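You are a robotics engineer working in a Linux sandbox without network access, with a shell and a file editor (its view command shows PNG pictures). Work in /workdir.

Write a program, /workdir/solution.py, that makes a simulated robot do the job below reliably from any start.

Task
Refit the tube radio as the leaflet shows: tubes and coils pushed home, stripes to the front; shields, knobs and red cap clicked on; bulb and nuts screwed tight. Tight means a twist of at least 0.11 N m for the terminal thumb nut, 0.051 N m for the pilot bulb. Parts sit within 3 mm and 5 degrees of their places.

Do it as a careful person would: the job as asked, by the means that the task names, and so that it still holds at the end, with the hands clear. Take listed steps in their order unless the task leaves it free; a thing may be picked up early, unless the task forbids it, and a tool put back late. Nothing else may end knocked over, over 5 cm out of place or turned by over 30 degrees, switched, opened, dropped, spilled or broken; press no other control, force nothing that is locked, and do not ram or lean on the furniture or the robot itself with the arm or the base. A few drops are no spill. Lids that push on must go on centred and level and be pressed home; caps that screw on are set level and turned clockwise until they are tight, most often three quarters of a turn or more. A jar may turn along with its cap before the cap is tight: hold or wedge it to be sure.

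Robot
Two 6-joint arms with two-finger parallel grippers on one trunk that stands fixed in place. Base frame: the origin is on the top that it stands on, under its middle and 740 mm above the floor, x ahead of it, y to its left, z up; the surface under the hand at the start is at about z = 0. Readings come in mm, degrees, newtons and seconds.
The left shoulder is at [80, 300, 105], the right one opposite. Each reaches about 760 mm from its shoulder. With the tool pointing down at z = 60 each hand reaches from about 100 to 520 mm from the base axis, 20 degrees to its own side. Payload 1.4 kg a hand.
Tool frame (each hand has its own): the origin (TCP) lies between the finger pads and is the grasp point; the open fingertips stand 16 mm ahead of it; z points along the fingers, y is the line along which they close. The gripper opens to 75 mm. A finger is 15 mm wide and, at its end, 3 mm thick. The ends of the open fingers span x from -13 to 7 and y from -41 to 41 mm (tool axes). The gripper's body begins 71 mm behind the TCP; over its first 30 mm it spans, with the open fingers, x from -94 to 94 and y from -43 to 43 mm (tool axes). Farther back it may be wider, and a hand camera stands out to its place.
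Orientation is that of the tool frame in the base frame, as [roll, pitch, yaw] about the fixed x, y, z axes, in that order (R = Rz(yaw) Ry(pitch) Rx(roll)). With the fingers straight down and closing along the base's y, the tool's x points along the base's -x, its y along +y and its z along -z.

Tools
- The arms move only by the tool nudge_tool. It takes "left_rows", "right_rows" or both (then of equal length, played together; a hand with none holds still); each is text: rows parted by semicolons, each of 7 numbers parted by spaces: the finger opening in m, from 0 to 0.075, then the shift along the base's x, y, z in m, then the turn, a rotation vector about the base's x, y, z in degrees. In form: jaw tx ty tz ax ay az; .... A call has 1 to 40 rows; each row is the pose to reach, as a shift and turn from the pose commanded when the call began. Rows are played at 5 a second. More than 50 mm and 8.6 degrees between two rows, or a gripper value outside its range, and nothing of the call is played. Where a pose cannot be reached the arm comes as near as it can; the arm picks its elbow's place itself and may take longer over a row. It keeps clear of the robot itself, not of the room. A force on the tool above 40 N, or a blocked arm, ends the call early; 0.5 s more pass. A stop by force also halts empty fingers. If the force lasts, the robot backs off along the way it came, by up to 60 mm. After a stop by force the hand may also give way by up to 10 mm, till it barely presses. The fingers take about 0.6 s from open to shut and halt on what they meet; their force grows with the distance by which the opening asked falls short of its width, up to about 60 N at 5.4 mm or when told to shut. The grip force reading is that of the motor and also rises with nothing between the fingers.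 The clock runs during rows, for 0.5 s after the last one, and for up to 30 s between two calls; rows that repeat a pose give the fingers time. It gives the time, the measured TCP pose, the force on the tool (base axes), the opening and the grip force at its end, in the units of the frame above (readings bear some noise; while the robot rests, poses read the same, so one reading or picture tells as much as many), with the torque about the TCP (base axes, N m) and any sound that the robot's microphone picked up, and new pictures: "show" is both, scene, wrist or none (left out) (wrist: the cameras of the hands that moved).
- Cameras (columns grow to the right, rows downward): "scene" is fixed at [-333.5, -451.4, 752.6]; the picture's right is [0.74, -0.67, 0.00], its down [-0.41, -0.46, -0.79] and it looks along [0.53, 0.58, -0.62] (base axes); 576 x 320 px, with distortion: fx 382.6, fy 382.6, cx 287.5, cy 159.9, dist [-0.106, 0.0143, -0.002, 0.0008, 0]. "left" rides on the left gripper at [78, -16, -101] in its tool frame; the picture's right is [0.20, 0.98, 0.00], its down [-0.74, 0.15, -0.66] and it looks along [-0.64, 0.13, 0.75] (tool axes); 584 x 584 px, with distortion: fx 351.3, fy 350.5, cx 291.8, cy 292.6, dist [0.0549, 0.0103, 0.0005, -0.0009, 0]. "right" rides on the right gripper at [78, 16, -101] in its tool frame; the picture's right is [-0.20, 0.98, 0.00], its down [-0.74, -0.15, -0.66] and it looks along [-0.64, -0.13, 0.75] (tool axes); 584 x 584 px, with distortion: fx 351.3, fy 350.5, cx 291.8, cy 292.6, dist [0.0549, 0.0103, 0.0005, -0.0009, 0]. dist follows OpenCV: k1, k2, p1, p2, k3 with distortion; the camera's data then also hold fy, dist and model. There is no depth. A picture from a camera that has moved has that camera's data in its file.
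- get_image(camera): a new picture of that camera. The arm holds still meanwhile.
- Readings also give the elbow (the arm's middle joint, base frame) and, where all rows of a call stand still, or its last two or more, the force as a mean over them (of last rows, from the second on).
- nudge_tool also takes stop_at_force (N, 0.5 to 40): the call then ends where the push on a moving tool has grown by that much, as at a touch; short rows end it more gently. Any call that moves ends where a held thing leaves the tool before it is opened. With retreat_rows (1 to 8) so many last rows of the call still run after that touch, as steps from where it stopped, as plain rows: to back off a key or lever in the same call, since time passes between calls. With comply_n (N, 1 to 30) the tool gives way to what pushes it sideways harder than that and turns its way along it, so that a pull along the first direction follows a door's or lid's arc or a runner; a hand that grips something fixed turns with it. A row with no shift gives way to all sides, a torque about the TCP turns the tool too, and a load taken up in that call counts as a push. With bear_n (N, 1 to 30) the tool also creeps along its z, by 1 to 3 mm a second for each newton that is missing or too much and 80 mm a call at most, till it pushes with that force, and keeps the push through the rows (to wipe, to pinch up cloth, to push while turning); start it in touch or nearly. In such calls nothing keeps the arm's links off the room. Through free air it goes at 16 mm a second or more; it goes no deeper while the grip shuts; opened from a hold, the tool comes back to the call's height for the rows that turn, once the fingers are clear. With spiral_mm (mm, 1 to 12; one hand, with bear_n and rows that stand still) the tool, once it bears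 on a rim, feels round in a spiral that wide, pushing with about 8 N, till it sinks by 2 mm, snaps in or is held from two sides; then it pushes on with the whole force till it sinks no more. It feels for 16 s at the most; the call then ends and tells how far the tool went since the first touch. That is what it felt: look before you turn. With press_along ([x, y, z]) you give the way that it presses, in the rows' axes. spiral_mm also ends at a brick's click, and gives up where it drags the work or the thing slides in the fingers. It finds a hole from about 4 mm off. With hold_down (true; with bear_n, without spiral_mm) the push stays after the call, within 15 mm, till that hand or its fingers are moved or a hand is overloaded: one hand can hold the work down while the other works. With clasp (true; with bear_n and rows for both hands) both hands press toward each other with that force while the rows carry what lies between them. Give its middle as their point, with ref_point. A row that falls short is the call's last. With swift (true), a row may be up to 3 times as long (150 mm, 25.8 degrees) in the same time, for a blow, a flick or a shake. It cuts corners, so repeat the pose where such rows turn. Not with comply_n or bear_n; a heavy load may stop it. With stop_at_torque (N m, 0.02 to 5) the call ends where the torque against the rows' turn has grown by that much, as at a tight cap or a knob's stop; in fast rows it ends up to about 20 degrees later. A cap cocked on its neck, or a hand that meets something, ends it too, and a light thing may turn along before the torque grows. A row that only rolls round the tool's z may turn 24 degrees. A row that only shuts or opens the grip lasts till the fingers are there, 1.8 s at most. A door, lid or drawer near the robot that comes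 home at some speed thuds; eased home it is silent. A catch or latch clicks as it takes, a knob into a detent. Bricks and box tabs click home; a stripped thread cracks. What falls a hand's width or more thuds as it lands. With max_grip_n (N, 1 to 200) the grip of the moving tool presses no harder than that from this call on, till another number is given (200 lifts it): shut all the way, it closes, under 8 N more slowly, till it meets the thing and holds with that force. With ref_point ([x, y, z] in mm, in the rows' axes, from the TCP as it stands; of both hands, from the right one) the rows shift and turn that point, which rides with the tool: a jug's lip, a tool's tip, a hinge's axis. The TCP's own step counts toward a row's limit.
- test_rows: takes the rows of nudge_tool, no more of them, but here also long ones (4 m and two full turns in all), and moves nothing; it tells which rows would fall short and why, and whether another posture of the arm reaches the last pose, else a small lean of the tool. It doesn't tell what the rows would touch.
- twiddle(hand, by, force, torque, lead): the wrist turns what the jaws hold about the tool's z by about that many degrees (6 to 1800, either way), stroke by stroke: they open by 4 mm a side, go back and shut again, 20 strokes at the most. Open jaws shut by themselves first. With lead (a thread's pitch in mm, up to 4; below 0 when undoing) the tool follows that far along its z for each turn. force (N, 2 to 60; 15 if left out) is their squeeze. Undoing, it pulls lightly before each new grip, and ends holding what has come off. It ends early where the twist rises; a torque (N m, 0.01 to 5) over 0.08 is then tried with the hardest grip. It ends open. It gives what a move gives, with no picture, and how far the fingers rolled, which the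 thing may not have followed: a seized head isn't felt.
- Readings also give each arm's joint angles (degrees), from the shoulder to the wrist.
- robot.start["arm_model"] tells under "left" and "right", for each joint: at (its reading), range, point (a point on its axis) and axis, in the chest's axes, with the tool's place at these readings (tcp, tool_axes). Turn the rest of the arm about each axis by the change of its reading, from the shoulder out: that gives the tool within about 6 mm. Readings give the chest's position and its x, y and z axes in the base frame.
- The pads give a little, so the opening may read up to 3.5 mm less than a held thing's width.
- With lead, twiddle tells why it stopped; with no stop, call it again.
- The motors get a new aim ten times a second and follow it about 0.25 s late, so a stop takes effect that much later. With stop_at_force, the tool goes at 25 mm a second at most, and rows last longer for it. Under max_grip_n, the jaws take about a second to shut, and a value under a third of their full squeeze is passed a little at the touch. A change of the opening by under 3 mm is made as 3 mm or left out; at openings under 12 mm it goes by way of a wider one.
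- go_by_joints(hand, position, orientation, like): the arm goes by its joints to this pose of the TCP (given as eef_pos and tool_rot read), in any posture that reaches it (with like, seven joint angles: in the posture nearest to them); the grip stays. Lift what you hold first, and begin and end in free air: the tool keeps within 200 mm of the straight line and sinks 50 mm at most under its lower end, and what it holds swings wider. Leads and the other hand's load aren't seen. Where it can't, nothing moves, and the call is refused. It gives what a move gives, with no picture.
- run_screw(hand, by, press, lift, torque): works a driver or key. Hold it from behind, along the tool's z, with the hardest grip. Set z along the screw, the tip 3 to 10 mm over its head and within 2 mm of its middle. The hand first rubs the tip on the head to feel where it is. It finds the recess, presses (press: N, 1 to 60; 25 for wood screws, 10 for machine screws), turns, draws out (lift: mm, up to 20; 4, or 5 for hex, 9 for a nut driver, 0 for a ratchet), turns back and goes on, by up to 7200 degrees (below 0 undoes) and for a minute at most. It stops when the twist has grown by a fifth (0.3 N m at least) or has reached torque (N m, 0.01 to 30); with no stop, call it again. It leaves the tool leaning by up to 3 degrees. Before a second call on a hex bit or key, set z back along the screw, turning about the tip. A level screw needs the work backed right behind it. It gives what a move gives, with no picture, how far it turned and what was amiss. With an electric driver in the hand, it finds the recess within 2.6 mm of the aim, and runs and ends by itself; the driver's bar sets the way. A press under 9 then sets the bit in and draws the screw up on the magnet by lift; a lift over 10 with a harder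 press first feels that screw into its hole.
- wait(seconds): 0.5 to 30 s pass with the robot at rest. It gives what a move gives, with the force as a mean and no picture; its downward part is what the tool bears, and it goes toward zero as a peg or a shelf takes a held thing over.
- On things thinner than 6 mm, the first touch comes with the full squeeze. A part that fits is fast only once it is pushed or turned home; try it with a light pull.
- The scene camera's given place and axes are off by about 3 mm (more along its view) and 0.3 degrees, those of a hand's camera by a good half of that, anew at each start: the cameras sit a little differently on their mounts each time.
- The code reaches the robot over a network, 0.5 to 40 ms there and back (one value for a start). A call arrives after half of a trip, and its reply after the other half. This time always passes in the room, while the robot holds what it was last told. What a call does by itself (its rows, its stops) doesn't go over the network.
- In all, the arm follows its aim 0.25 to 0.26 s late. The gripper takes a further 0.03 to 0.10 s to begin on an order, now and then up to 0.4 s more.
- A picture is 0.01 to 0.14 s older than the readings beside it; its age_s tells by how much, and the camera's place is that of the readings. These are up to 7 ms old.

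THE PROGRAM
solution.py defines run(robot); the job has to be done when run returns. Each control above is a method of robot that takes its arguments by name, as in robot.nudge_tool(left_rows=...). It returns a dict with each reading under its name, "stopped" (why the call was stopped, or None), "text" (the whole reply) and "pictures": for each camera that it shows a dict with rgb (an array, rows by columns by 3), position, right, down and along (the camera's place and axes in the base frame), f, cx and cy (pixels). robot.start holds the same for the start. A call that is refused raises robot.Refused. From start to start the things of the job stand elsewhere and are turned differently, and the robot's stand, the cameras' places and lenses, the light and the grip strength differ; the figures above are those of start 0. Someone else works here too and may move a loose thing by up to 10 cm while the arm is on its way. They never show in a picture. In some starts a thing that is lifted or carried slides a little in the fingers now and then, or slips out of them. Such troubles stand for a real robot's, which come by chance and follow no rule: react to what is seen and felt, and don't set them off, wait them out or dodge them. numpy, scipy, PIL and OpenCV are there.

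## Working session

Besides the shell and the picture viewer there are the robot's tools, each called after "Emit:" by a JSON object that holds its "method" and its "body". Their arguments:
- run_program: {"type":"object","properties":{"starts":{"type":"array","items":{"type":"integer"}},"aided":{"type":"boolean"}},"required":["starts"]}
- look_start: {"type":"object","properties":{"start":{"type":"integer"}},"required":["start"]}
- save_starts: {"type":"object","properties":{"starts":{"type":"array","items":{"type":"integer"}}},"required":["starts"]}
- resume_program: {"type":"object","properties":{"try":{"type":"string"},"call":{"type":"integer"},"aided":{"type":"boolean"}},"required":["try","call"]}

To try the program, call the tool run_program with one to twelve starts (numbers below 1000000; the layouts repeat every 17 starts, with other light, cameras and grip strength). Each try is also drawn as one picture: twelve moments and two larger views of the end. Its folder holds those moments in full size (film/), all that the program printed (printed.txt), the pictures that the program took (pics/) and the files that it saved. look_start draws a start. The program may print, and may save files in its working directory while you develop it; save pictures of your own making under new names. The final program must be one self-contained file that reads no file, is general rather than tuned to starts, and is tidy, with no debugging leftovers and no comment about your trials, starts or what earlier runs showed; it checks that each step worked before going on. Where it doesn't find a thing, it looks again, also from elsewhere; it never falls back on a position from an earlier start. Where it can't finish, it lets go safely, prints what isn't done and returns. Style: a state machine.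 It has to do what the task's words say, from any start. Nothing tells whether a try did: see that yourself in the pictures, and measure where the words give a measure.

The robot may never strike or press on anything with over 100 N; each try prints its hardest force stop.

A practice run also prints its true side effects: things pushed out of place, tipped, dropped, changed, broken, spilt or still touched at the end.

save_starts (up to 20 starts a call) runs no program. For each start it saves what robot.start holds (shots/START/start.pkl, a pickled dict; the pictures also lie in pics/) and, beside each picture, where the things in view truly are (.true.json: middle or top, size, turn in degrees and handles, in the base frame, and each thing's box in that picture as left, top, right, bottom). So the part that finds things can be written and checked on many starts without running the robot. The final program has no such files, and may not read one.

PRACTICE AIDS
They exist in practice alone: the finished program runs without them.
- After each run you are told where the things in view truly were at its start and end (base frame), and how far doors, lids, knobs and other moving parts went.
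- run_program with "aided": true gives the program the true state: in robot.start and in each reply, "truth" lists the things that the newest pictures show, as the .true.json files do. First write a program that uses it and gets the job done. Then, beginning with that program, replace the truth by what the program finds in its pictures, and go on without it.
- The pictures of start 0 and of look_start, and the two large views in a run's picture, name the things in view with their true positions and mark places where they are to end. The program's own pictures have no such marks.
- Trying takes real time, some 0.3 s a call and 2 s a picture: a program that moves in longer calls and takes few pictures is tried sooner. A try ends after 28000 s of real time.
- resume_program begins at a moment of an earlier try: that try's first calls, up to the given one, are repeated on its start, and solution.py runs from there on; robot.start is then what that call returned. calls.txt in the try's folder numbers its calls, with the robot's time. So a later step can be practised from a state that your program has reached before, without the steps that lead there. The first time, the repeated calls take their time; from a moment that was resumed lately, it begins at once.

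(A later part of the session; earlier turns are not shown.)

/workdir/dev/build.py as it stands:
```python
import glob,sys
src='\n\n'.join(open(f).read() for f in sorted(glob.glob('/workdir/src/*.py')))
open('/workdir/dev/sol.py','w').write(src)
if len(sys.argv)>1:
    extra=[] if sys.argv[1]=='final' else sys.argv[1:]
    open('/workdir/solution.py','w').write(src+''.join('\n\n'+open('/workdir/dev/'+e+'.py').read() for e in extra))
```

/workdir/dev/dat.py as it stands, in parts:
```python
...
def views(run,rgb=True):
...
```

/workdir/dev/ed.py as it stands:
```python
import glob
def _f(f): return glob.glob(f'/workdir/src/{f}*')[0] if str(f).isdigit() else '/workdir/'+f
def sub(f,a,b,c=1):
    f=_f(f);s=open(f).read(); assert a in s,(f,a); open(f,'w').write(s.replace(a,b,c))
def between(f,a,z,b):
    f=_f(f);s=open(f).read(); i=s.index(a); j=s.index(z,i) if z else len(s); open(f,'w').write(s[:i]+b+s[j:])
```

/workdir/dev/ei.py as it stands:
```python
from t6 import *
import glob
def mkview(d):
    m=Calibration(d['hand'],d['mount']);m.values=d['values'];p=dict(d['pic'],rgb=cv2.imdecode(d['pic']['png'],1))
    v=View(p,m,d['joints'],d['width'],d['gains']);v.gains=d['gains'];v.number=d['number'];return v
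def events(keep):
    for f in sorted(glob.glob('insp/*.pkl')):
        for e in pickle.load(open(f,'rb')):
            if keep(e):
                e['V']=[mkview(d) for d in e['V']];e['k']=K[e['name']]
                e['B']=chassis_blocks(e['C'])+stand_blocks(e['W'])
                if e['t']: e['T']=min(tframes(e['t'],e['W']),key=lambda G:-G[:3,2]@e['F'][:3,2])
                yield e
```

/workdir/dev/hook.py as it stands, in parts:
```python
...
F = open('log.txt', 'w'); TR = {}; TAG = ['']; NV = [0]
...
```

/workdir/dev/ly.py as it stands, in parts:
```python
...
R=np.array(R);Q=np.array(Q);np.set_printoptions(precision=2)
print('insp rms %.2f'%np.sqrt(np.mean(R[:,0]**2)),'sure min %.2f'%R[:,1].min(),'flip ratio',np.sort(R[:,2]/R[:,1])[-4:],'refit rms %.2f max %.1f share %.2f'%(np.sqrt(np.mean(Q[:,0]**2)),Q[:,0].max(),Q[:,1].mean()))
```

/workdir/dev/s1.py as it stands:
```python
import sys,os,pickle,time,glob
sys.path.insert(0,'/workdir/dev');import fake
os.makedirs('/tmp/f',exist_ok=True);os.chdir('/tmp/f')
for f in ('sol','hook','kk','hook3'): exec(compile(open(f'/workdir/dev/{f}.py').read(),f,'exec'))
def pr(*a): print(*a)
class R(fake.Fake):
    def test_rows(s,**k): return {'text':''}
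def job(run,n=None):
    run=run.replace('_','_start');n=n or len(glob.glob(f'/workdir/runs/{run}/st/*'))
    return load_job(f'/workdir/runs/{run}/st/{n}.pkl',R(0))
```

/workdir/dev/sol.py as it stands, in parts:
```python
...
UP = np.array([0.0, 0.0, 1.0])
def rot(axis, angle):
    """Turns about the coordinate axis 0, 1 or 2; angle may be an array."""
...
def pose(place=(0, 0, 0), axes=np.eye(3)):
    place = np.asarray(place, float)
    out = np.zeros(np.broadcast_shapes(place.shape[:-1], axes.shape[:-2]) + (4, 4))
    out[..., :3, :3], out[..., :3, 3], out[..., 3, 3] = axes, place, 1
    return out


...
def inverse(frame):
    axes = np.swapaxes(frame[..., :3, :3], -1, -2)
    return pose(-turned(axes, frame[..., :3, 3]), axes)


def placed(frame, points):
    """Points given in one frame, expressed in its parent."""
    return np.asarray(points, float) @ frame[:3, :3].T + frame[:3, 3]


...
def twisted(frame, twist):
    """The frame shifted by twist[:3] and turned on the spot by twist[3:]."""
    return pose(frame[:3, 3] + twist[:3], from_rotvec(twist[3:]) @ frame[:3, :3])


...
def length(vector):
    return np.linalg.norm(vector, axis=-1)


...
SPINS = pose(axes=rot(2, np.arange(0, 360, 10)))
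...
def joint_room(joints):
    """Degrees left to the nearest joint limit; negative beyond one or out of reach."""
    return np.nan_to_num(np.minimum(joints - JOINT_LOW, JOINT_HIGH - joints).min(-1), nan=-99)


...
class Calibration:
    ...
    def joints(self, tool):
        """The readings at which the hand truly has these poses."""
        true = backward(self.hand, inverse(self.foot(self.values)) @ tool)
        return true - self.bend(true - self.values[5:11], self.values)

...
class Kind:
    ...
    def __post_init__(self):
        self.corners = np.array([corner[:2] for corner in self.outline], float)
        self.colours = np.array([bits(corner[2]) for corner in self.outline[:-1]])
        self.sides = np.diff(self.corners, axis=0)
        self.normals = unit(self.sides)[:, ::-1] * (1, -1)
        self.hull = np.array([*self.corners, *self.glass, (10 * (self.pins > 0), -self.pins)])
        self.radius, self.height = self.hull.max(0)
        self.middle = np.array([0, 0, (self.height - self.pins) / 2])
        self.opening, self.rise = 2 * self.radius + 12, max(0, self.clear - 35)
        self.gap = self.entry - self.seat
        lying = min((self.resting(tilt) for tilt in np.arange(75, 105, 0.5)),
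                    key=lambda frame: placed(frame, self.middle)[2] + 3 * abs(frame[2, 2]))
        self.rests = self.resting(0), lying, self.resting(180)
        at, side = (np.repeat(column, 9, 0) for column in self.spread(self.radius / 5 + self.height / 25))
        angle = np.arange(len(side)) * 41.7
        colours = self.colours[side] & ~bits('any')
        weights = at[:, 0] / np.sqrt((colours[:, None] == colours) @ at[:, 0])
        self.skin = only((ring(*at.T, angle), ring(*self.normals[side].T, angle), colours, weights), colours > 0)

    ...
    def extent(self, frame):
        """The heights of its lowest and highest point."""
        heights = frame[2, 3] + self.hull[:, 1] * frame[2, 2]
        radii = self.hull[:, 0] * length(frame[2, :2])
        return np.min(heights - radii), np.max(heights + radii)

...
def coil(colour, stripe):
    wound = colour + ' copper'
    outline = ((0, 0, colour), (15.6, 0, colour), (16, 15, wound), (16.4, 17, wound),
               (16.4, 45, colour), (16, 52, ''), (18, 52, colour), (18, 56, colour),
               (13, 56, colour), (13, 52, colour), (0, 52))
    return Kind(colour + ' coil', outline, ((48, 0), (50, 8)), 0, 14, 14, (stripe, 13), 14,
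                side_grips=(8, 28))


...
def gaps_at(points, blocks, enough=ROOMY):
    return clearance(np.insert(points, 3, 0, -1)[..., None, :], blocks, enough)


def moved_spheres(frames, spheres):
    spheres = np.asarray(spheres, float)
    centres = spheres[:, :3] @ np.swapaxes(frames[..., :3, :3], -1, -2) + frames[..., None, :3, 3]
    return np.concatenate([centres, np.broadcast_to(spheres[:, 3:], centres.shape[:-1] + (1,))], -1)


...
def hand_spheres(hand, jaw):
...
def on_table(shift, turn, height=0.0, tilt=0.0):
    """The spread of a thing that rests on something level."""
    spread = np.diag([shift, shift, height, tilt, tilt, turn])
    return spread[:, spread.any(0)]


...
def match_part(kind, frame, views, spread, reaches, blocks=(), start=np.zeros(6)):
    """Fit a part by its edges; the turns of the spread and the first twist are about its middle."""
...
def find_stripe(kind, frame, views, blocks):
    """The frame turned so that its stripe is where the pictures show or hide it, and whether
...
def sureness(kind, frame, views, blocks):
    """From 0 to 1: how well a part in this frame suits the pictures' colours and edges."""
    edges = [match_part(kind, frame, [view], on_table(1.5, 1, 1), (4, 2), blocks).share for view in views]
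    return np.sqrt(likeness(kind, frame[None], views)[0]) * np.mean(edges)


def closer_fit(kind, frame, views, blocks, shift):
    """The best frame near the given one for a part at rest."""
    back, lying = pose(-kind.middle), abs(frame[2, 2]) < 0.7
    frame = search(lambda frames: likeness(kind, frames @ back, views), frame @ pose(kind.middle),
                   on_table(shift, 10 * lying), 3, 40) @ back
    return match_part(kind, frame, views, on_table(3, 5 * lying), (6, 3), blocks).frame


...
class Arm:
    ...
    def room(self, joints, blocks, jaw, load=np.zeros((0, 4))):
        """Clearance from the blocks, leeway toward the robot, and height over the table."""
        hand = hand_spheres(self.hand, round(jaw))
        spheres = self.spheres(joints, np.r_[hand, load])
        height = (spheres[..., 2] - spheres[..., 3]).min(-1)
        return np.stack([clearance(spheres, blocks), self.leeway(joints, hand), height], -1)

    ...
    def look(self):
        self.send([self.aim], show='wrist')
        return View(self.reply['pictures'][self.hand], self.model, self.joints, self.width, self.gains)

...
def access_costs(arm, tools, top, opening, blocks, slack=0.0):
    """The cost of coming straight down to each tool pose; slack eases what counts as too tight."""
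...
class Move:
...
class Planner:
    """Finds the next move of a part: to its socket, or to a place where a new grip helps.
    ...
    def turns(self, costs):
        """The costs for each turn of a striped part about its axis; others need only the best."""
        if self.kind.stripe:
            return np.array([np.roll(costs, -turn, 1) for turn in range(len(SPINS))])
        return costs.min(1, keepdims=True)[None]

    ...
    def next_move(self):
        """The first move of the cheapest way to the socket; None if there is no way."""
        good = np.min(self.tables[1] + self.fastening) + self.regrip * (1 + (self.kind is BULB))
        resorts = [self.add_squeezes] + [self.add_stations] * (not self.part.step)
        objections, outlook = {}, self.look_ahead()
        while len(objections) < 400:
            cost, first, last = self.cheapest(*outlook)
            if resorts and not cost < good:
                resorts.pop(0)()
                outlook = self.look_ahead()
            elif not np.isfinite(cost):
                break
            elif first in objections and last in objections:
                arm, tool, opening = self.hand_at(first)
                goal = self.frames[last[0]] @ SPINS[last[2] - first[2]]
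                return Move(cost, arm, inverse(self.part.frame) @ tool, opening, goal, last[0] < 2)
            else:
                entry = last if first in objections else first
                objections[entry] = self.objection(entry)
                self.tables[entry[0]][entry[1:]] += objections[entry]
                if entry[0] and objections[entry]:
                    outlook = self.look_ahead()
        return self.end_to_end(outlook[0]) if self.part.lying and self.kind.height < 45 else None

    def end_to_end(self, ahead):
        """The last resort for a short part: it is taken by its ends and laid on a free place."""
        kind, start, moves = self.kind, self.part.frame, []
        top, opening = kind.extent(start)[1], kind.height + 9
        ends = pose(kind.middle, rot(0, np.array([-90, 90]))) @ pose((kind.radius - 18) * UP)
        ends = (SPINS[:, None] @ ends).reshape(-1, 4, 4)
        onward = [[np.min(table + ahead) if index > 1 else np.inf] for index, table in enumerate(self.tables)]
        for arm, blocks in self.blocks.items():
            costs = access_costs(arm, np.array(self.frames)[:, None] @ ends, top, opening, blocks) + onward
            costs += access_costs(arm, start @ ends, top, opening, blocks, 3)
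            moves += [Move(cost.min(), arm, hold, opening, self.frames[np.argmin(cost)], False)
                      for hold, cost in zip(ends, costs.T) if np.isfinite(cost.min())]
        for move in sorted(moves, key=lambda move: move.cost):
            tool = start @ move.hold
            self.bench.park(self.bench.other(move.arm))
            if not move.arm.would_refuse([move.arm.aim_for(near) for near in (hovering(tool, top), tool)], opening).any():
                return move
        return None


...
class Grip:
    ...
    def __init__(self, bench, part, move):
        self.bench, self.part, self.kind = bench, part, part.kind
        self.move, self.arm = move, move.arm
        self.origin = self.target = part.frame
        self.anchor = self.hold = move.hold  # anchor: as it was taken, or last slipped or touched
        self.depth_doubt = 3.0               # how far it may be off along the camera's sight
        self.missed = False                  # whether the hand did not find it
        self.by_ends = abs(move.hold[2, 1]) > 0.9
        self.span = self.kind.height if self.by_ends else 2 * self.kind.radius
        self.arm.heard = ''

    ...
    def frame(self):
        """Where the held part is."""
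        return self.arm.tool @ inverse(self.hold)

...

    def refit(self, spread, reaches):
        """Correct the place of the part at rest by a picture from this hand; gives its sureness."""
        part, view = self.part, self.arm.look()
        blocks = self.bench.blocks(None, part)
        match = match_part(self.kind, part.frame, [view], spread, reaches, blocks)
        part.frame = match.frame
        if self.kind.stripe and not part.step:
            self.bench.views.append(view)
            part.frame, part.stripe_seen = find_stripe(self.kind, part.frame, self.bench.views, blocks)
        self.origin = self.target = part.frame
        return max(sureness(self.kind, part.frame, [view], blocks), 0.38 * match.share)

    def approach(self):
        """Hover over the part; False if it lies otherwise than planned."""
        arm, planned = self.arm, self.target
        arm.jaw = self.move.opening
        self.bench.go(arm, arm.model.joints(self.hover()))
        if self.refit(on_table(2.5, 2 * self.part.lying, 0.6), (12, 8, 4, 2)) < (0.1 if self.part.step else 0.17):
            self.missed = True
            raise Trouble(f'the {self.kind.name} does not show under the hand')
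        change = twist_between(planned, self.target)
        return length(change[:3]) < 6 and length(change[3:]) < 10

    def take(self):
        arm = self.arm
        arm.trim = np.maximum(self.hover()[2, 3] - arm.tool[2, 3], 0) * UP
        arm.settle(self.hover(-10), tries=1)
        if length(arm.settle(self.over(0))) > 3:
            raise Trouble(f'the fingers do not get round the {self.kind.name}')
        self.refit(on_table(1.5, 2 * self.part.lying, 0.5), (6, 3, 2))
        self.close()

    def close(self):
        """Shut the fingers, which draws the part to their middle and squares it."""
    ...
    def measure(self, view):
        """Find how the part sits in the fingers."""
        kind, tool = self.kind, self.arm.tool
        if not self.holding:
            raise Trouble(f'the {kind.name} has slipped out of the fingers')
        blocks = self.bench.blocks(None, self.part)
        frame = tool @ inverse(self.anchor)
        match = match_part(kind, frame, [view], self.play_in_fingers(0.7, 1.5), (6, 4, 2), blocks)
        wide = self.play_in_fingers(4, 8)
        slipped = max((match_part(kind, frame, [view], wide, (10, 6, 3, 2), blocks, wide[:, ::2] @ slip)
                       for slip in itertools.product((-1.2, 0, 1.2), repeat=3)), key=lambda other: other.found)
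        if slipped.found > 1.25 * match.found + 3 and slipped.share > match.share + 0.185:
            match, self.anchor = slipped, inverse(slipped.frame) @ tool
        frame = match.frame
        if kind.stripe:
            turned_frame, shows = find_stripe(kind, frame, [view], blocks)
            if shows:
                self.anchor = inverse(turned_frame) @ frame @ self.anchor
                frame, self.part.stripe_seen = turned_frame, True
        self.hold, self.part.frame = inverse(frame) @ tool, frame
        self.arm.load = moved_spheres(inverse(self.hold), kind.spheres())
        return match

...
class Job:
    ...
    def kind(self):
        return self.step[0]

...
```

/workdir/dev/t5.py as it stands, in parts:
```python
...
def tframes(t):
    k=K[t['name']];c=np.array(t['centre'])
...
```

View /workdir/pics/tight.png

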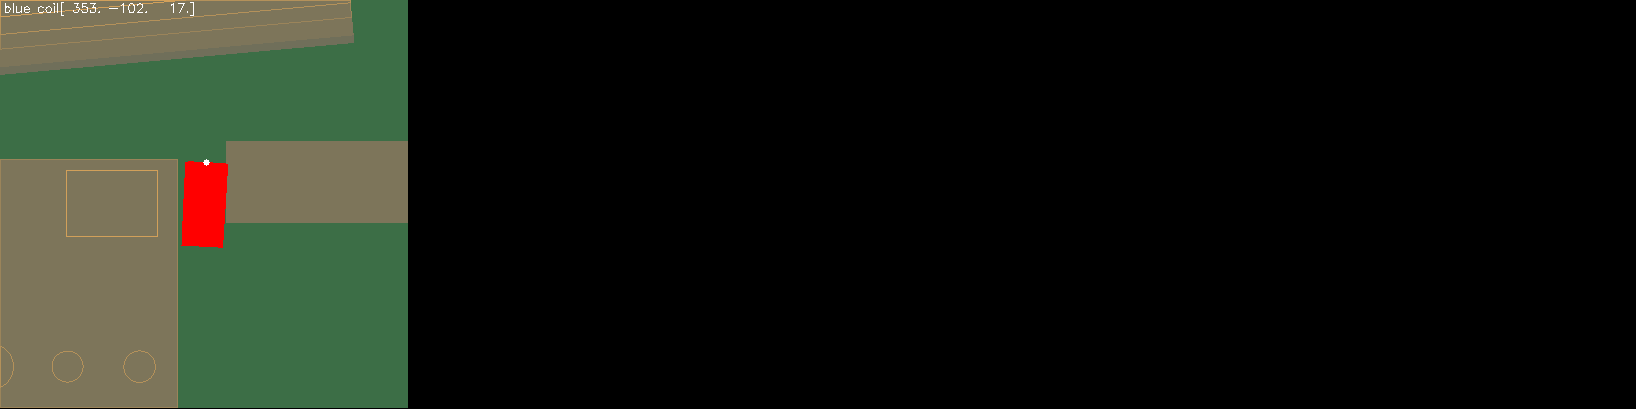

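View /workdir/pics/vw.png

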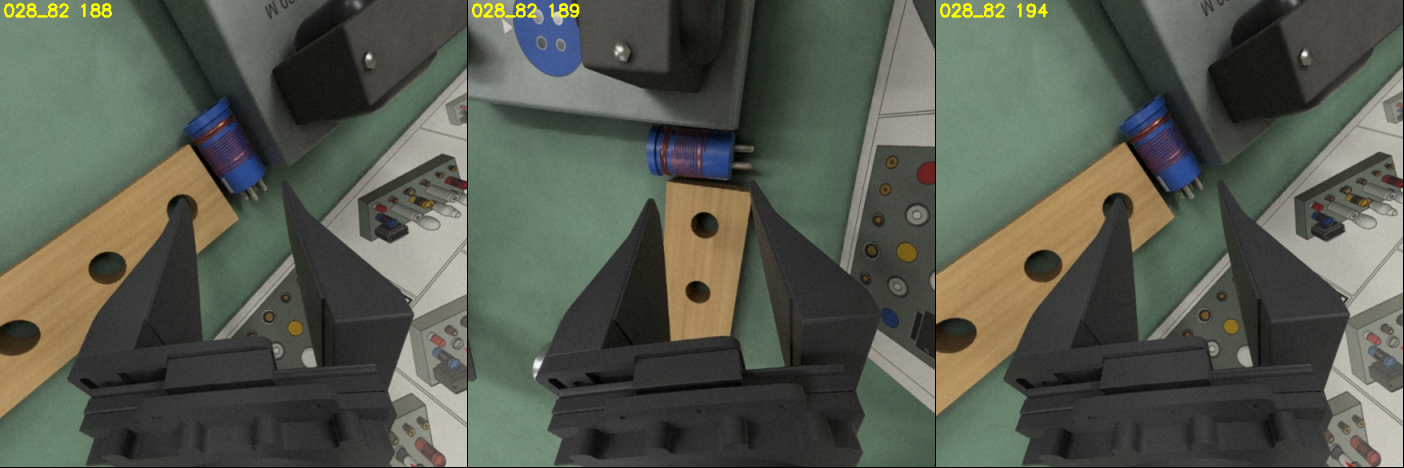

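```bash
cd /workdir/dev; export OMP_NUM_THREADS=1 OPENBLAS_NUM_THREADS=1; cat > e1.py <<'E'
from ed import *
sub(30,"        self.middle = np.array([0, 0, (self.height - self.pins) / 2])\n","        self.middle, self.length = UP * (self.height - self.pins) / 2, self.height + self.pins\n")
sub(70,"self.part.lying and self.kind.height < 45","self.part.lying and self.kind.length < 72")
between(70,"        kind, start, moves = self.kind, self.part.frame, []","        for move in sorted(moves",'''        kind, start, moves = self.kind, self.part.frame, []
        top, opening = kind.extent(start)[1], min(kind.length + 9, 75)
        ends = pose(kind.middle, rot(0, np.array([-90, 90]))) @ pose((kind.radius - 19) * UP)
        ends = (SPINS[:, None] @ ends).reshape(-1, 4, 4)
        goals = self.frames @ max(SPINS, key=lambda spin: (kind.rests[1] @ spin)[2, :3] @ start[2, :3])
        onward = [[np.min(self.turns(table) + ahead) if index > 1 else np.inf]
                  for index, table in enumerate(self.tables)]
        for arm, blocks in self.blocks.items():
            costs = access_costs(arm, goals[:, None] @ ends, top, opening, blocks) + onward
            costs += access_costs(arm, start @ ends, top, opening, blocks, 3)
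            moves += [Move(cost.min(), arm, hold, opening, goals[np.argmin(cost)], False)
                      for hold, cost in zip(ends, costs.T) if np.isfinite(cost.min())]
''')
sub(80,"self.kind.height if self.by_ends","self.kind.length if self.by_ends")
E
python e1.py; python build.py; grep -n -E "^ (PLAN|CHOOSE)" ../runs/028_start82/log.txt | sed -n 20,26p; cat > m6.py <<'E'
exec(open('/workdir/dev/s1.py').read())
j=job('028_82',34);t=time.time();m=Planner(j.bench,j.part,j.home,[],7).next_move();print(time.time()-t,m.cost,m.arm.hand,j.part.frame@m.hold,m.goal,m.opening)
E
python m6.py; awk '$2>1507 && $2<1510' ../runs/028_start82/calls.txt | tr '\n' ';'; ls ../shots | tr '\n' ' '
```

```text
378: CHOOSE s20 1394.3 real 1546 cpu 83
385: PLAN s21 1401.7 real 1554 cpu 85
405: PLAN s22 1464.2 real 1612 cpu 88
431: CHOOSE s23 1508.0 real 1663 cpu 90
438: PLAN s24 1521.7 real 1674 cpu 91
441: CHOOSE s25 1521.7 real 1675 cpu 92
448: PLAN s26 1528.9 real 1682 cpu 93
1599 1507.2 s nudge_tool;1600 1507.2 s test_rows;1601 1508.0 s nudge_tool;1602 1508.2 s test_rows;1603 1508.2 s test_rows;0 1 10 11 12 13 14 15 16 2 3 4 5 6 7 8 9 Traceback (most recent call last):
  File "/workdir/dev/m6.py", line 2, in <module>
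    j=job('028_82',34);t=time.time();m=Planner(j.bench,j.part,j.home,[],7).next_move();print(time.time()-t,m.cost,m.arm.hand,j.part.frame@m.hold,m.goal,m.opening)
                                                                                                           ^^^^^^
AttributeError: 'NoneType' object has no attribute 'cost'
```

```bash
cd /workdir/dev; export OMP_NUM_THREADS=1 OPENBLAS_NUM_THREADS=1; cat > m6.py <<'E'
exec(open('/workdir/dev/s1.py').read())
j=job('028_82',34);P=Planner(j.bench,j.part,j.home,[],7);k=j.kind;print(j.part.frame)
ends = pose(k.middle, rot(0, np.array([-90, 90]))) @ pose((k.radius - 19) * UP);ends = (SPINS[:, None] @ ends).reshape(-1, 4, 4);T=j.part.frame@ends
for a in j.bench.arms:
  for t in T:
    if t[2,2]<-.6:
        q=a.model.joints(t);S=moved_spheres(t,hand_spheres(a.hand,75));g=gaps_at(S[:,:3],P.blocks[a],99.)-S[:,3];print(a.hand,t[:3,2],t[:3,0],q.round(),joint_room(q).round(),a.room(np.nan_to_num(q),P.blocks[a],75),hand_spheres(a.hand,75)[np.argmin(g)])
print(len(SPINS))
E
python m6.py
```

```text
[[ -0.   -0.   -1.  389.4]
 [  1.   -0.2  -0.  -98.1]
 [ -0.2  -1.    0.   15.7]
 [  0.    0.    0.    1. ]]
left [-0.  -0.2 -1. ] [-0.   1.  -0.2] [-54.  55. -45. -21.  -8. -33.] 8.0 [-14.2  25.   -0.3] [  83.   -17.5 -107.    18. ]
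left [-0.  -0.3 -0.9] [-0.   0.9 -0.3] [-52.  44. -24. -38. -14. -34.] 29.0 [-16.2  25.   -0.8] [  83.   -17.5 -107.    18. ]
left [-0.  -0.5 -0.9] [-0.   0.9 -0.5] [-50.  36.  -9. -54. -20. -34.] 44.0 [-17.7  25.   -0.8] [  58.5  -13.1 -110.8   11.3]
left [-0.  -0.6 -0.8] [-0.   0.8 -0.6] [-47.  30.   4. -69. -27. -32.] 57.0 [-29.   25.   -0.4] [ -4.   0. -80.  17.]
left [-0.  -0.8 -0.7] [-0.   0.7 -0.8] [-45.  27.  15. -85. -34. -30.] 50.0 [-42.7  25.    0.4] [  83.   -17.5 -107.    18. ]
left [-0.   0.8 -0.6] [-0.  -0.6 -0.8] [-59.  nan  nan  nan  nan  nan] -99.0 [ 25.   25.  170.3] [  83.   -17.5 -107.    18. ]
left [-0.   0.7 -0.8] [-0.  -0.8 -0.7] [-58.  nan  nan  nan  nan  nan] -99.0 [ 25.   25.  170.4] [-81.9  47.6 -53.   10.1]
left [-0.1  0.5 -0.9] [-0.  -0.9 -0.5] [-56.  nan  nan  nan  nan  nan] -99.0 [ 25.   25.  170.5] [-81.9  47.6 -53.   10.1]
left [-0.   0.4 -0.9] [ 0.  -0.9 -0.4] [-54.  nan  nan  nan  nan  nan] -99.0 [ 25.   25.  170.5] [-62.1  47.6 -53.   10.1]
left [-0.   0.2 -1. ] [ 0.  -1.  -0.2] [-52.  54. -43.  -5.   4. 144.] -30.0 [-17.3  25.   -0.4] [-56.   0. -80.  17.]
left [-0.  0. -1.] [ 0. -1. -0.] [-50.  44. -23. -22.  -2. 142.] -28.0 [-25.6  25.    0.3] [-56.   0. -80.  17.]
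left [-0.  -0.2 -1. ] [ 0.  -1.   0.2] [-48.  37.  -8. -37.  -9. 140.] -26.0 [-30.8  25.   -0.5] [-56.  30. -80.  17.]
left [-0.  -0.3 -0.9] [ 0.  -0.9  0.3] [-45.  31.   4. -52. -16. 139.] -25.0 [-35.   25.   -1.1] [ -44.    0. -110.   35.]
left [-0.  -0.5 -0.9] [ 0.  -0.9  0.5] [-43.  28.  14. -66. -23. 140.] -26.0 [-47.6  25.   -1.3] [ -44.    0. -110.   35.]
left [-0.  -0.6 -0.8] [ 0.  -0.8  0.6] [-41.  27.  23. -82. -30. 141.] -27.0 [-42.4  25.   -5.4] [ -44.    0. -110.   35.]
left [-0.  -0.8 -0.7] [ 0.  -0.7  0.8] [-39.  28.  31. -99. -37. 145.] -31.0 [-42.3  25.  -22.2] [ -82.    0. -104.   19.]
left [-0.   0.8 -0.6] [0.  0.6 0.8] [-62.  nan  nan  nan  nan  nan] -99.0 [ 25.   25.  170.2] [-82.   0. -80.  17.]
left [-0.   0.7 -0.8] [0.  0.8 0.7] [-61.  nan  nan  nan  nan  nan] -99.0 [ 25.   25.  170.2] [-82.  30. -80.  17.]
left [-0.1  0.5 -0.9] [0.  0.9 0.5] [-60.  nan  nan  nan  nan  nan] -99.0 [ 25.   25.  170.3] [-27.   42.6 -13.    5.1]
left [-0.   0.4 -0.9] [-0.   0.9  0.4] [-59.  nan  nan  nan  nan  nan] -99.0 [ 25.   25.  170.3] [-20.2  41.5  -4.    4. ]
left [-0.   0.2 -1. ] [-0.   1.   0.2] [-58.  nan  nan  nan  nan  nan] -99.0 [ 25.   25.  170.4] [-20.2  41.5  -4.    4. ]
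left [-0.  0. -1.] [-0.  1.  0.] [-56.  nan  nan  nan  nan  nan] -99.0 [ 25.   25.  170.5] [-20.2  41.5  -4.    4. ]
right [-0.  -0.2 -1. ] [-0.   1.  -0.2] [  33.   22.   11.  -30.   -5. -125.] -11.0 [-12.1  25.   -0.4] [  83.    17.5 -107.    18. ]
right [-0.  -0.3 -0.9] [-0.   0.9 -0.3] [  37.   27.    4.  -21.  -12. -129.] -15.0 [-13.   25.   -0.8] [  83.    17.5 -107.    18. ]
right [-0.  -0.5 -0.9] [-0.   0.9 -0.5] [  41.   34.   -5.  -12.  -19. -135.] -21.0 [-17.4  25.   -0.8] [ -4.   0. -80.  17.]
right [-0.  -0.6 -0.8] [-0.   0.8 -0.6] [  44.   41.  -13.   -1.  -24. -141.] -27.0 [-28.9  25.   -0.4] [ -4.   0. -80.  17.]
right [-0.  -0.8 -0.7] [-0.   0.7 -0.8] [  47.   50.  -23.   10.  -29. -148.] -34.0 [-30.4  25.    0.5] [ -4. -30. -80.  17.]
right [-0.   0.8 -0.6] [-0.  -0.6 -0.8] [ 20.  12.  34. -69.  50.  59.] 34.0 [-16.8  25.    0.6] [  83.    17.5 -107.    18. ]
right [-0.   0.7 -0.8] [-0.  -0.8 -0.7] [ 24.  12.  29. -62.  40.  58.] 44.0 [ 1.8 25.  -0.3] [-81.9  47.6 -53.   10.1]
right [-0.1  0.5 -0.9] [-0.  -0.9 -0.5] [ 29.  14.  23. -55.  30.  56.] 51.0 [-7.7 25.  -0.8] [-81.9  47.6 -53.   10.1]
right [-0.   0.4 -0.9] [ 0.  -0.9 -0.4] [ 33.  18.  17. -48.  21.  54.] 44.0 [-7.1 25.  -0.8] [-62.1  47.6 -53.   10.1]
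right [-0.   0.2 -1. ] [ 0.  -1.  -0.2] [ 37.  22.  10. -41.  12.  51.] 37.0 [-17.4  25.   -0.5] [-56.   0. -80.  17.]
right [-0.  0. -1.] [ 0. -1. -0.] [ 41.  28.   3. -34.   4.  48.] 29.0 [-25.6  25.    0.3] [-56.   0. -80.  17.]
right [-0.  -0.2 -1. ] [ 0.  -1.   0.2] [ 44.  34.  -4. -26.  -3.  45.] 21.0 [-30.8  25.   -0.5] [-56.  30. -80.  17.]
right [-0.  -0.3 -0.9] [ 0.  -0.9  0.3] [ 46.  41. -12. -17. -10.  41.] 13.0 [-35.   25.   -1.1] [ -44.    0. -110.   35.]
right [-0.  -0.5 -0.9] [ 0.  -0.9  0.5] [ 49.  49. -21.  -8. -16.  37.] 4.0 [-47.6  25.   -1.3] [ -44.    0. -110.   35.]
right [-0.  -0.6 -0.8] [ 0.  -0.8  0.6] [ 51.  58. -31.   2. -21.  33.] -6.0 [-42.4  25.   -5.3] [ -44.    0. -110.   35.]
right [-0.  -0.8 -0.7] [ 0.  -0.7  0.8] [ 52.  67. -41.  13. -25.  28.] -18.0 [-42.3  25.  -22.1] [ -82.    0. -104.   19.]
right [-0.   0.8 -0.6] [0.  0.6 0.8] [  10.   21.   41.  -73.   52. -106.] 8.0 [-21.2  25.  -25. ] [-82.   0. -80.  17.]
right [-0.   0.7 -0.8] [0.  0.8 0.7] [  13.   17.   38.  -66.   42. -107.] 7.0 [-14.1  25.   -8.3] [-82.  30. -80.  17.]
right [-0.1  0.5 -0.9] [0.  0.9 0.5] [  16.   15.   34.  -59.   32. -110.] 4.0 [ 0.5 25.  -1.3] [-27.   42.6 -13.    5.1]
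right [-0.   0.4 -0.9] [-0.   0.9  0.4] [  20.   15.   29.  -52.   22. -113.] 1.0 [ 0.6 25.  -1.2] [-20.2  41.5  -4.    4. ]
right [-0.   0.2 -1. ] [-0.   1.   0.2] [  24.   16.   24.  -45.   13. -116.] -2.0 [ 0.7 25.  -0.7] [-20.2  41.5  -4.    4. ]
right [-0.  0. -1.] [-0.  1.  0.] [  29.   18.   18.  -38.    4. -120.] -6.0 [ 1.  25.   0.3] [-20.2  41.5  -4.    4. ]
36
```

```bash
cd /workdir/dev; export OMP_NUM_THREADS=1 OPENBLAS_NUM_THREADS=1; cat > e1.py <<'E'
from ed import *
sub(70,"pose((kind.radius - 19) * UP)","pose(min(kind.radius - 18, -3) * UP)")
E
python e1.py; python build.py;  cat > m6.py <<'E'
exec(open('/workdir/dev/s1.py').read())
for n in (24,26,28,30,34):
  j=job('028_82',n);t=time.time();m=Planner(j.bench,j.part,j.home,[],7).next_move();print(round(time.time()-t),m.cost,m.arm.hand,(j.part.frame@m.hold)[:3,[0,2]].T.ravel(),m.goal[:3,3],m.opening)
E
python m6.py; echo "028_start82 23 CHOOSE 10" > res.txt; python build.py hook kk hook3 res
```

```text
2 14.017254621386616 right [ 0.  -0.8 -0.6 -0.1  0.6 -0.8] [ 259.7 -187.2   15.7] 75
2 19.99633790010583 right [-0.   1.   0.3 -0.1  0.3 -1. ] [ 236.4 -159.3   15.7] 75
2 17.747196536945772 right [-0.   1.   0.3 -0.1  0.3 -1. ] [ 236.4 -159.3   15.7] 75
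2 14.624831377654054 right [-0.  -0.8 -0.6 -0.   0.6 -0.8] [ 259.7 -187.2   15.7] 75
2 11.717709056556723 right [-0.  -0.8 -0.7 -0.   0.7 -0.8] [ 259.7 -187.2   15.7] 75
```

Emit:
{"method": "resume_program", "body": {"try": "028_start82", "call": 1601, "aided": true}}

```text
start 82: the program ran to its end; ended at 1669 s after 209 calls; force stops 0; side effects: none; picture: runs/031_start82/film.png
truly, at the start (base frame, mm): terminal thumb nut middle [102.0, 166.0, 7.0], turned 92.0 degrees; pilot bulb middle [124.0, -202.0, 8.0], turned -69.0 degrees; red bulb cap middle [232.0, -142.0, 14.0], turned 83.0 degrees; small knob middle [173.0, -165.0, 10.0], turned 8.0 degrees; large knob middle [471.0, -276.0, 10.0], turned 127.0 degrees; red coil middle [365.0, -200.0, 41.0], turned -90.0 degrees; yellow coil middle [365.0, -260.0, 41.0], turned -90.0 degrees; blue coil middle [358.0, -88.0, 17.0], turned 85.0 degrees; slim tube middle [259.0, 455.0, 50.0], turned -81.0 degrees; slim tube middle [270.0, 386.0, 50.0], turned -81.0 degrees; tube shield middle [255.0, -309.0, 20.0], turned -168.0 degrees; tube shield middle [383.0, -390.0, 20.0], turned -95.0 degrees; power tube middle [323.0, 501.0, 62.0], turned -81.0 degrees; power tube middle [345.0, 363.0, 62.0], turned -81.0 degrees; rectifier tube middle [334.0, 432.0, 63.0], turned -81.0 degrees; coil holder middle [365.0, -225.0, 10.0], turned -90.0 degrees
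truly, at the end (base frame, mm): terminal thumb nut middle [207.0, 262.0, 63.0], turned -154.0 degrees; terminal thumb nut middle [207.0, 212.0, 63.0], turned 49.0 degrees; red bulb cap middle [207.0, -38.0, 70.0], turned 150.0 degrees; small knob middle [207.0, 22.0, 63.0], turned 8.0 degrees; large knob middle [207.0, 86.0, 63.0], turned 137.0 degrees; small knob middle [207.0, 152.0, 63.0], turned -136.0 degrees; red coil middle [273.0, 250.0, 71.0], turned -89.0 degrees; yellow coil middle [273.0, 110.0, 71.0], turned -90.0 degrees; blue coil middle [343.0, -93.0, 17.0], turned 79.0 degrees; slim tube middle [259.0, 455.0, 50.0], turned -81.0 degrees; slim tube middle [270.0, 386.0, 50.0], turned -81.0 degrees; tube shield middle [255.0, -309.0, 20.0], turned -168.0 degrees; tube shield middle [383.0, -390.0, 20.0], turned -95.0 degrees; power tube middle [323.0, 501.0, 62.0], turned -81.0 degrees; power tube middle [345.0, 363.0, 62.0], turned -81.0 degrees; rectifier tube middle [334.0, 432.0, 63.0], turned -81.0 degrees
PLAN: no hand gets at the blue coil.
SET_DOWN: the blue coil sits awkwardly in the fingers.
PICK: the fingers do not get round the blue coil.
SET_DOWN: the blue coil sits awkwardly in the fingers.
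RECOVER: the pose is out of reach.
RECOVER: the pose is out of reach.
RECOVER: the pose is out of reach.
RECOVER: the pose is out of reach.
RECOVER: the pose is out of reach.
RECOVER: the pose is out of reach.
RECOVER: the pose is out of reach.
Not done: blue coil, slim tube, slim tube, tube shield, tube shield, rectifier tube, power tube, power tube.
```

```bash
cd /workdir/runs; cut -c1-170 031*/log.txt | grep -v -E "push|look" | head -70
```

```text
 CHOOSE s1 1508.0 real 1278 cpu 1
 INSPECT  1508.0 real 1278 cpu 1
  stock +thunut81![218. 252. 63.] +thunut64![218. 202. 63.] +pilbul83![218. -48. 67.] +redcap64![218. -48. 70.] +larkno68![218. 76. 63.] +smakno77![218. 142. 63.] +smakno
  insp 1 0.58 (0.47, '[0.3 -0.5 0.]', 'T[0.3 1. 0.4] y85/91 t89/88')
  stripe 1 True T[0.3 1. 0.4] y85/1 t89/88
 PLAN s2 1521.7 real 1289 cpu 2
TROUBLE plan blue coil Trouble('no hand gets at the blue coil')
 RECOVER  1521.7 real 1291 cpu 4
 CHOOSE s3 1521.7 real 1291 cpu 4
 INSPECT  1521.7 real 1291 cpu 4
  stock +blucoi45![354. -100. 17.] -blucoi47 missing []
  insp 3 0.47 (0.45, '[-15. -0.6 0.]', 'T[15.3 1.6 0.4] y85/-87 t89/88')
  stripe 3 True T[15.3 1.6 0.4] y85/-167 t89/88
 PLAN s4 1529.4 real 1297 cpu 5
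MOVE blue coil 1529 cost 16.4 right pitch -180 [353.7 -99.6 16.6] -> [299.7 -472.8 15.7] False wider 27 cpu 1.6
 PICK  1529.4 real 1300 cpu 7
  refit 4 [1. 2.5 -0.1 7. 0.1 -3.5] 0.38 True T[14.3 0.5 0.4] y85/-162 t89/88
  refit 5 [-1.7 0.1 -1. -149.8 5.6 -7.5] 0.21 False T[0. -1.5 1.5] y80/170 t89/88
  close [1.2 0. -1.3 0. 150.3 -0.] 69.9 trim [-0.5 -1.1 -2.5]
  meas 6 [-0.1 1.1 0.3 -0.2 -0. 0.6] 0.52/61 T[1.8 -2.9 1.3] y78/175 t88/89 
 SET_DOWN  1557.0 real 1322 cpu 7
TROUBLE set_down blue coil Trouble('the blue coil sits awkwardly in the fingers')
 RECOVER  1557.0 real 1322 cpu 7
  meas 7 [-0. 0. -0. -0.1 -0. 0.1] 0.50/59 T[0.9 -2.8 1.2] y80/175 t89/88 
  line [-0.4 -0.5 0.1] trim [1.1 0.2 -0.7] 1564
 CHOOSE s5 1569.4 real 1334 cpu 8
 INSPECT  1569.4 real 1334 cpu 8
  stock +blucoi39![344. -103. 17.] -blucoi45![355. -99. 15.] missing []
  insp 9 0.45 (0.39, '[-11.6 -3.4 1.1]', 'T[15.5 0.7 0.4] y78/-95 t89/88')
  stripe 11 False T[15.5 0.7 0.4] y78/135 t89/88
 PLAN s6 1585.3 real 1348 cpu 10
MOVE blue coil 1585 cost 14.2 right pitch -180 [343.5 -102.7 16.6] -> [299.7 -472.8 15.7] False wider 27 cpu 1.6
 PICK  1585.3 real 1351 cpu 11
  refit 12 [1.5 2.7 0.1 0. 0. -1.9] 0.24 False T[14. -1.3 0.3] y78/133 t89/88
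TROUBLE pick blue coil Trouble('the fingers do not get round the blue coil')
 RECOVER  1603.5 real 1370 cpu 12
 CHOOSE s7 1606.0 real 1372 cpu 12
 INSPECT  1606.0 real 1372 cpu 12
  stock +blucoi49![358. -101. 17.] -blucoi39![345. -101. 17.] missing []
  insp 14 0.39 (0.49, '[13.3 -0.7 -0.1]', 'T[0.8 -0.7 0.4] y78/85 t89/88')
  stripe 16 False T[0.8 -0.7 0.4] y78/-117 t89/88
 PLAN s8 1634.9 real 1392 cpu 13
MOVE blue coil 1635 cost 15.0 right pitch -180 [358.2 -101.3 16.6] -> [259.7 -187.2 15.7] False wider 27 cpu 1.6
 PICK  1634.9 real 1395 cpu 15
  refit 17 [-0.1 0.2 -0.1 -102.2 7.8 5.6] 0.53 True T[0.9 -0.3 0.5] y78/-3 t89/88
 PLAN s9 1639.1 real 1397 cpu 15
MOVE blue coil 1639 cost 14.0 right pitch -180 [358.1 -101.7 16.5] -> [259.7 -187.2 15.7] False wider 27 cpu 1.7
 PICK  1639.1 real 1399 cpu 17
  refit 18 [0. 0.5 0. 124.7 -6.7 -4.9] 0.50 False T[0.9 -0.4 0.4] y78/-177 t89/88
 PLAN s10 1642.6 real 1401 cpu 17
MOVE blue coil 1643 cost 14.8 right pitch -180 [358.1 -101.6 16.6] -> [259.7 -187.2 15.7] False wider 27 cpu 1.7
 PICK  1642.6 real 1404 cpu 19
  refit 19 [0.2 -0.1 0. 0. 0. 0.3] 0.48 False T[0.7 -0.2 0.4] y78/-177 t89/88
  refit 20 [0.2 0.7 0.2 0. 0. -0.1] 0.35 False T[0.6 -0.9 0.2] y78/-177 t89/88
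  close [-0.6 0. 0.5 -0. -0. 0.] 69.1 trim [0.2 -1.3 -1.3]
  meas 21 [0.1 0.4 0.3 0.7 123.9 0.1] 0.75/83 T[0.7 -0.6 -0.1] y74/-2 t88/88 
 SET_DOWN  1655.6 real 1416 cpu 19
TROUBLE set_down blue coil Trouble('the blue coil sits awkwardly in the fingers')
 RECOVER  1655.6 real 1416 cpu 19
TROUBLE recover blue coil NoWay('the pose is out of reach')
 RECOVER  1656.9 real 1417 cpu 19
TROUBLE recover blue coil NoWay('the pose is out of reach')
 RECOVER  1657.8 real 1418 cpu 19
TROUBLE recover blue coil NoWay('the pose is out of reach')
 RECOVER  1658.8 real 1419 cpu 19
TROUBLE recover blue coil NoWay('the pose is out of reach')
 RECOVER  1658.8 real 1419 cpu 19
TROUBLE recover blue coil NoWay('the pose is out of reach')
 RECOVER  1658.8 real 1419 cpu 19
TROUBLE recover blue coil NoWay('the pose is out of reach')
```

```bash
cd /workdir/dev; export OMP_NUM_THREADS=1 OPENBLAS_NUM_THREADS=1; cat > e1.py <<'E'
from ed import *
between(80,"    def refit","    def approach",'''    def refit(self, spread, reaches, stripe):
        """Correct the place of the part at rest by a picture from this hand; gives its sureness."""
        part, view = self.part, self.arm.look()
        blocks = self.bench.blocks(None, part)
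        match = match_part(self.kind, part.frame, [view], spread, reaches, blocks)
        part.frame = match.frame
        if stripe and self.kind.stripe and not part.step:
            self.bench.views.append(view)
            frame, shows = find_stripe(self.kind, part.frame, self.bench.views, blocks)
            if shows or not part.stripe_seen:
                part.frame, part.stripe_seen = frame, shows
        self.origin = self.target = part.frame
        return max(sureness(self.kind, part.frame, [view], blocks), 0.38 * match.share)

''')
sub(80,"        if self.refit(on_table(2.5, 2 * self.part.lying, 0.6), (12, 8, 4, 2)) < (0.1 if self.part.step else 0.17):","        sure = self.refit(on_table(2.5, 2 * self.part.lying, 0.6), (12, 8, 4, 2), not self.by_ends)\n        if sure < (0.1 if self.part.step else 0.17):")
sub(80,"0.5), (6, 3, 2))\n        self.close()","0.5), (6, 3, 2), self.move.to_socket)\n        self.close()")
sub(80,"        if kind.stripe:\n            turned_frame","        if kind.stripe and self.move.to_socket:\n            turned_frame")
sub(80,'''                self.anchor = inverse(turned_frame) @ frame @ self.anchor
''','''                self.anchor = inverse(turned_frame) @ frame @ self.anchor
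                self.origin[:] = self.origin @ inverse(frame) @ turned_frame
''')
E
python e1.py; python build.py; cp ../runs/028_start82/cal.pkl ../runs/031_start82/; python mk_insp.py 028 031 >/dev/null; ls insp | wc -l; cat > ly2.py <<'E'
from ei import *
import dataclasses
E=list(events(lambda e:e['t'] and 'coil' in e['name'] and e['t']['tilt']>45 and e['tag']=='insp'));np.set_printoptions(precision=2)
for r,col in ((0,0),(7.5,'grey dark pale'),(9,'grey dark pale'),(9,'grey dark pale brown wood')):
  R=[]
  for e in E:
    k=e['k'];k.when_lying=r and dataclasses.replace(k,outline=((0,-14,''),(r,-14,col),(r,0,k.outline[0][2]))+k.outline[1:],when_lying=None)
    X=[closer_fit(k,x,e['V'],e['B'],3) for x in tframes(e['t'],e['W'])];m=placed(e['T'],k.middle);X.sort(key=lambda x:length(placed(x,k.middle)-m));F=X[0]
    G=closer_fit(k,twisted(F@pose(28*UP),np.r_[0,0,0,0,0,180])@pose(-28*UP),e['V'],e['B'],3)
    R.append((length(placed(F,k.middle)-m),*[sureness(k,x,e['V'],e['B']) for x in (F,G)]))
  R=np.array(R);print(r,col,len(R),'rms %.2f'%np.sqrt(np.mean(R[:,0]**2)),'sure',np.sort(R[:,1])[[0,3,len(R)//2]],'flip',np.sort(R[:,2]/R[:,1])[::-1][[0,1,2,3,5,8,len(R)//2]])
E
python ly2.py; sed -i "s/job('028_82',n)/job('031_82',n)/; s/(24,26,28,30,34)/(2,8,10)/; s/print(round/print(m and (round/; s/m.opening)/m.opening))/" m6.py; python m6.py
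```

```text
21
0 0 21 rms 2.68 sure [0.27 0.31 0.57] flip [1.82 1.74 1.56 1.5  1.31 0.81 0.8 ]
7.5 grey dark pale 21 rms 1.37 sure [0.21 0.49 0.57] flip [2.38 1.   0.72 0.71 0.7  0.65 0.64]
9 grey dark pale 21 rms 1.56 sure [0.18 0.46 0.54] flip [2.06 0.93 0.79 0.7  0.69 0.65 0.64]
9 grey dark pale brown wood 21 rms 0.76 sure [0.26 0.48 0.54] flip [1.47 0.96 0.71 0.7  0.68 0.65 0.64]
None
(2, np.float64(15.016744179464544), 'right', array([-0.1, -0.7, -0.7,  0. ,  0.7, -0.8]), array([ 259.7, -187.2,   15.7]), 75)
(2, np.float64(14.82275452639778), 'right', array([-0.1, -0.7, -0.7, -0. ,  0.7, -0.7]), array([ 259.7, -187.2,   15.7]), 75)
```

```bash
cd /workdir/dev; export OMP_NUM_THREADS=1 OPENBLAS_NUM_THREADS=1; cat > e1.py <<'E'
from ed import *
sub(70,'''        ends = pose(kind.middle, rot(0, np.array([-90, 90]))) @ pose(min(kind.radius - 18, -3) * UP)
        ends = (SPINS[:, None] @ ends).reshape(-1, 4, 4)
''','''        depths = pose(np.outer((min(kind.radius - 18, -3), -10), UP))
        ends = SPINS[:, None] @ pose(kind.middle, rot(0, np.array([-90, 90]))) @ depths[:, None, None]
        ends = ends.reshape(-1, 4, 4)
''')
sub(30,'''    return Kind(colour + ' coil', outline, ((48, 0), (50, 8)), 0, 14, 14, (stripe, 13), 14,
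                side_grips=(8, 28))''','''    with_pins = ((0, -14, ''), (8.5, -14, 'grey dark pale brown wood'), (8.5, 0, colour), *outline[1:])
    return Kind(colour + ' coil', outline, ((48, 0), (50, 8)), 0, 14, 14, (stripe, 13), 14,
                side_grips=(8, 28), when_lying=Kind('lying coil', with_pins))''')
E
python e1.py; python build.py hook kk hook3 res; python m6.py
```

```text
(2, np.float64(10.911902535594852), 'right', array([-0. , -0.7, -0.7, -0. ,  0.7, -0.7]), array([ 259.7, -187.2,   15.7]), 75)
(2, np.float64(13.370766857678415), 'right', array([-0.1, -0.9, -0.5,  0. ,  0.5, -0.9]), array([ 259.7, -187.2,   15.7]), 75)
(2, np.float64(10.506921477254618), 'right', array([-0.1, -0.8, -0.6, -0. ,  0.6, -0.8]), array([ 259.7, -187.2,   15.7]), 75)
```

Emit:
{"method": "resume_program", "body": {"try": "028_start82", "call": 1601, "aided": true}}

```text
start 82: the program ran to its end; ended at 1700 s after 245 calls; force stops 0; side effects: none; picture: runs/032_start82/film.png
truly, at the start (base frame, mm): terminal thumb nut middle [102.0, 166.0, 7.0], turned 92.0 degrees; pilot bulb middle [124.0, -202.0, 8.0], turned -69.0 degrees; red bulb cap middle [232.0, -142.0, 14.0], turned 83.0 degrees; small knob middle [173.0, -165.0, 10.0], turned 8.0 degrees; large knob middle [471.0, -276.0, 10.0], turned 127.0 degrees; red coil middle [365.0, -200.0, 41.0], turned -90.0 degrees; yellow coil middle [365.0, -260.0, 41.0], turned -90.0 degrees; blue coil middle [358.0, -88.0, 17.0], turned 85.0 degrees; slim tube middle [259.0, 455.0, 50.0], turned -81.0 degrees; slim tube middle [270.0, 386.0, 50.0], turned -81.0 degrees; tube shield middle [255.0, -309.0, 20.0], turned -168.0 degrees; tube shield middle [383.0, -390.0, 20.0], turned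 -95.0 degrees; power tube middle [323.0, 501.0, 62.0], turned -81.0 degrees; power tube middle [345.0, 363.0, 62.0], turned -81.0 degrees; rectifier tube middle [334.0, 432.0, 63.0], turned -81.0 degrees; coil holder middle [365.0, -225.0, 10.0], turned -90.0 degrees
truly, at the end (base frame, mm): terminal thumb nut middle [207.0, 262.0, 63.0], turned -154.0 degrees; terminal thumb nut middle [207.0, 212.0, 63.0], turned 49.0 degrees; red bulb cap middle [207.0, -38.0, 70.0], turned 150.0 degrees; small knob middle [207.0, 22.0, 63.0], turned 8.0 degrees; large knob middle [207.0, 86.0, 63.0], turned 136.0 degrees; small knob middle [207.0, 152.0, 63.0], turned -136.0 degrees; red coil middle [273.0, 250.0, 71.0], turned -89.0 degrees; yellow coil middle [273.0, 110.0, 71.0], turned -90.0 degrees; blue coil middle [273.0, -30.0, 71.0], turned -90.0 degrees; slim tube middle [259.0, 455.0, 50.0], turned -81.0 degrees; slim tube middle [270.0, 386.0, 50.0], turned -81.0 degrees; tube shield middle [255.0, -309.0, 20.0], turned -168.0 degrees; power tube middle [323.0, 501.0, 62.0], turned -81.0 degrees; power tube middle [345.0, 363.0, 62.0], turned -81.0 degrees; rectifier tube middle [334.0, 432.0, 63.0], turned -81.0 degrees; tube holder middle [299.0, 426.0, 10.0], turned -81.0 degrees
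Not done: slim tube, slim tube, tube shield, tube shield, rectifier tube, power tube, power tube.
```

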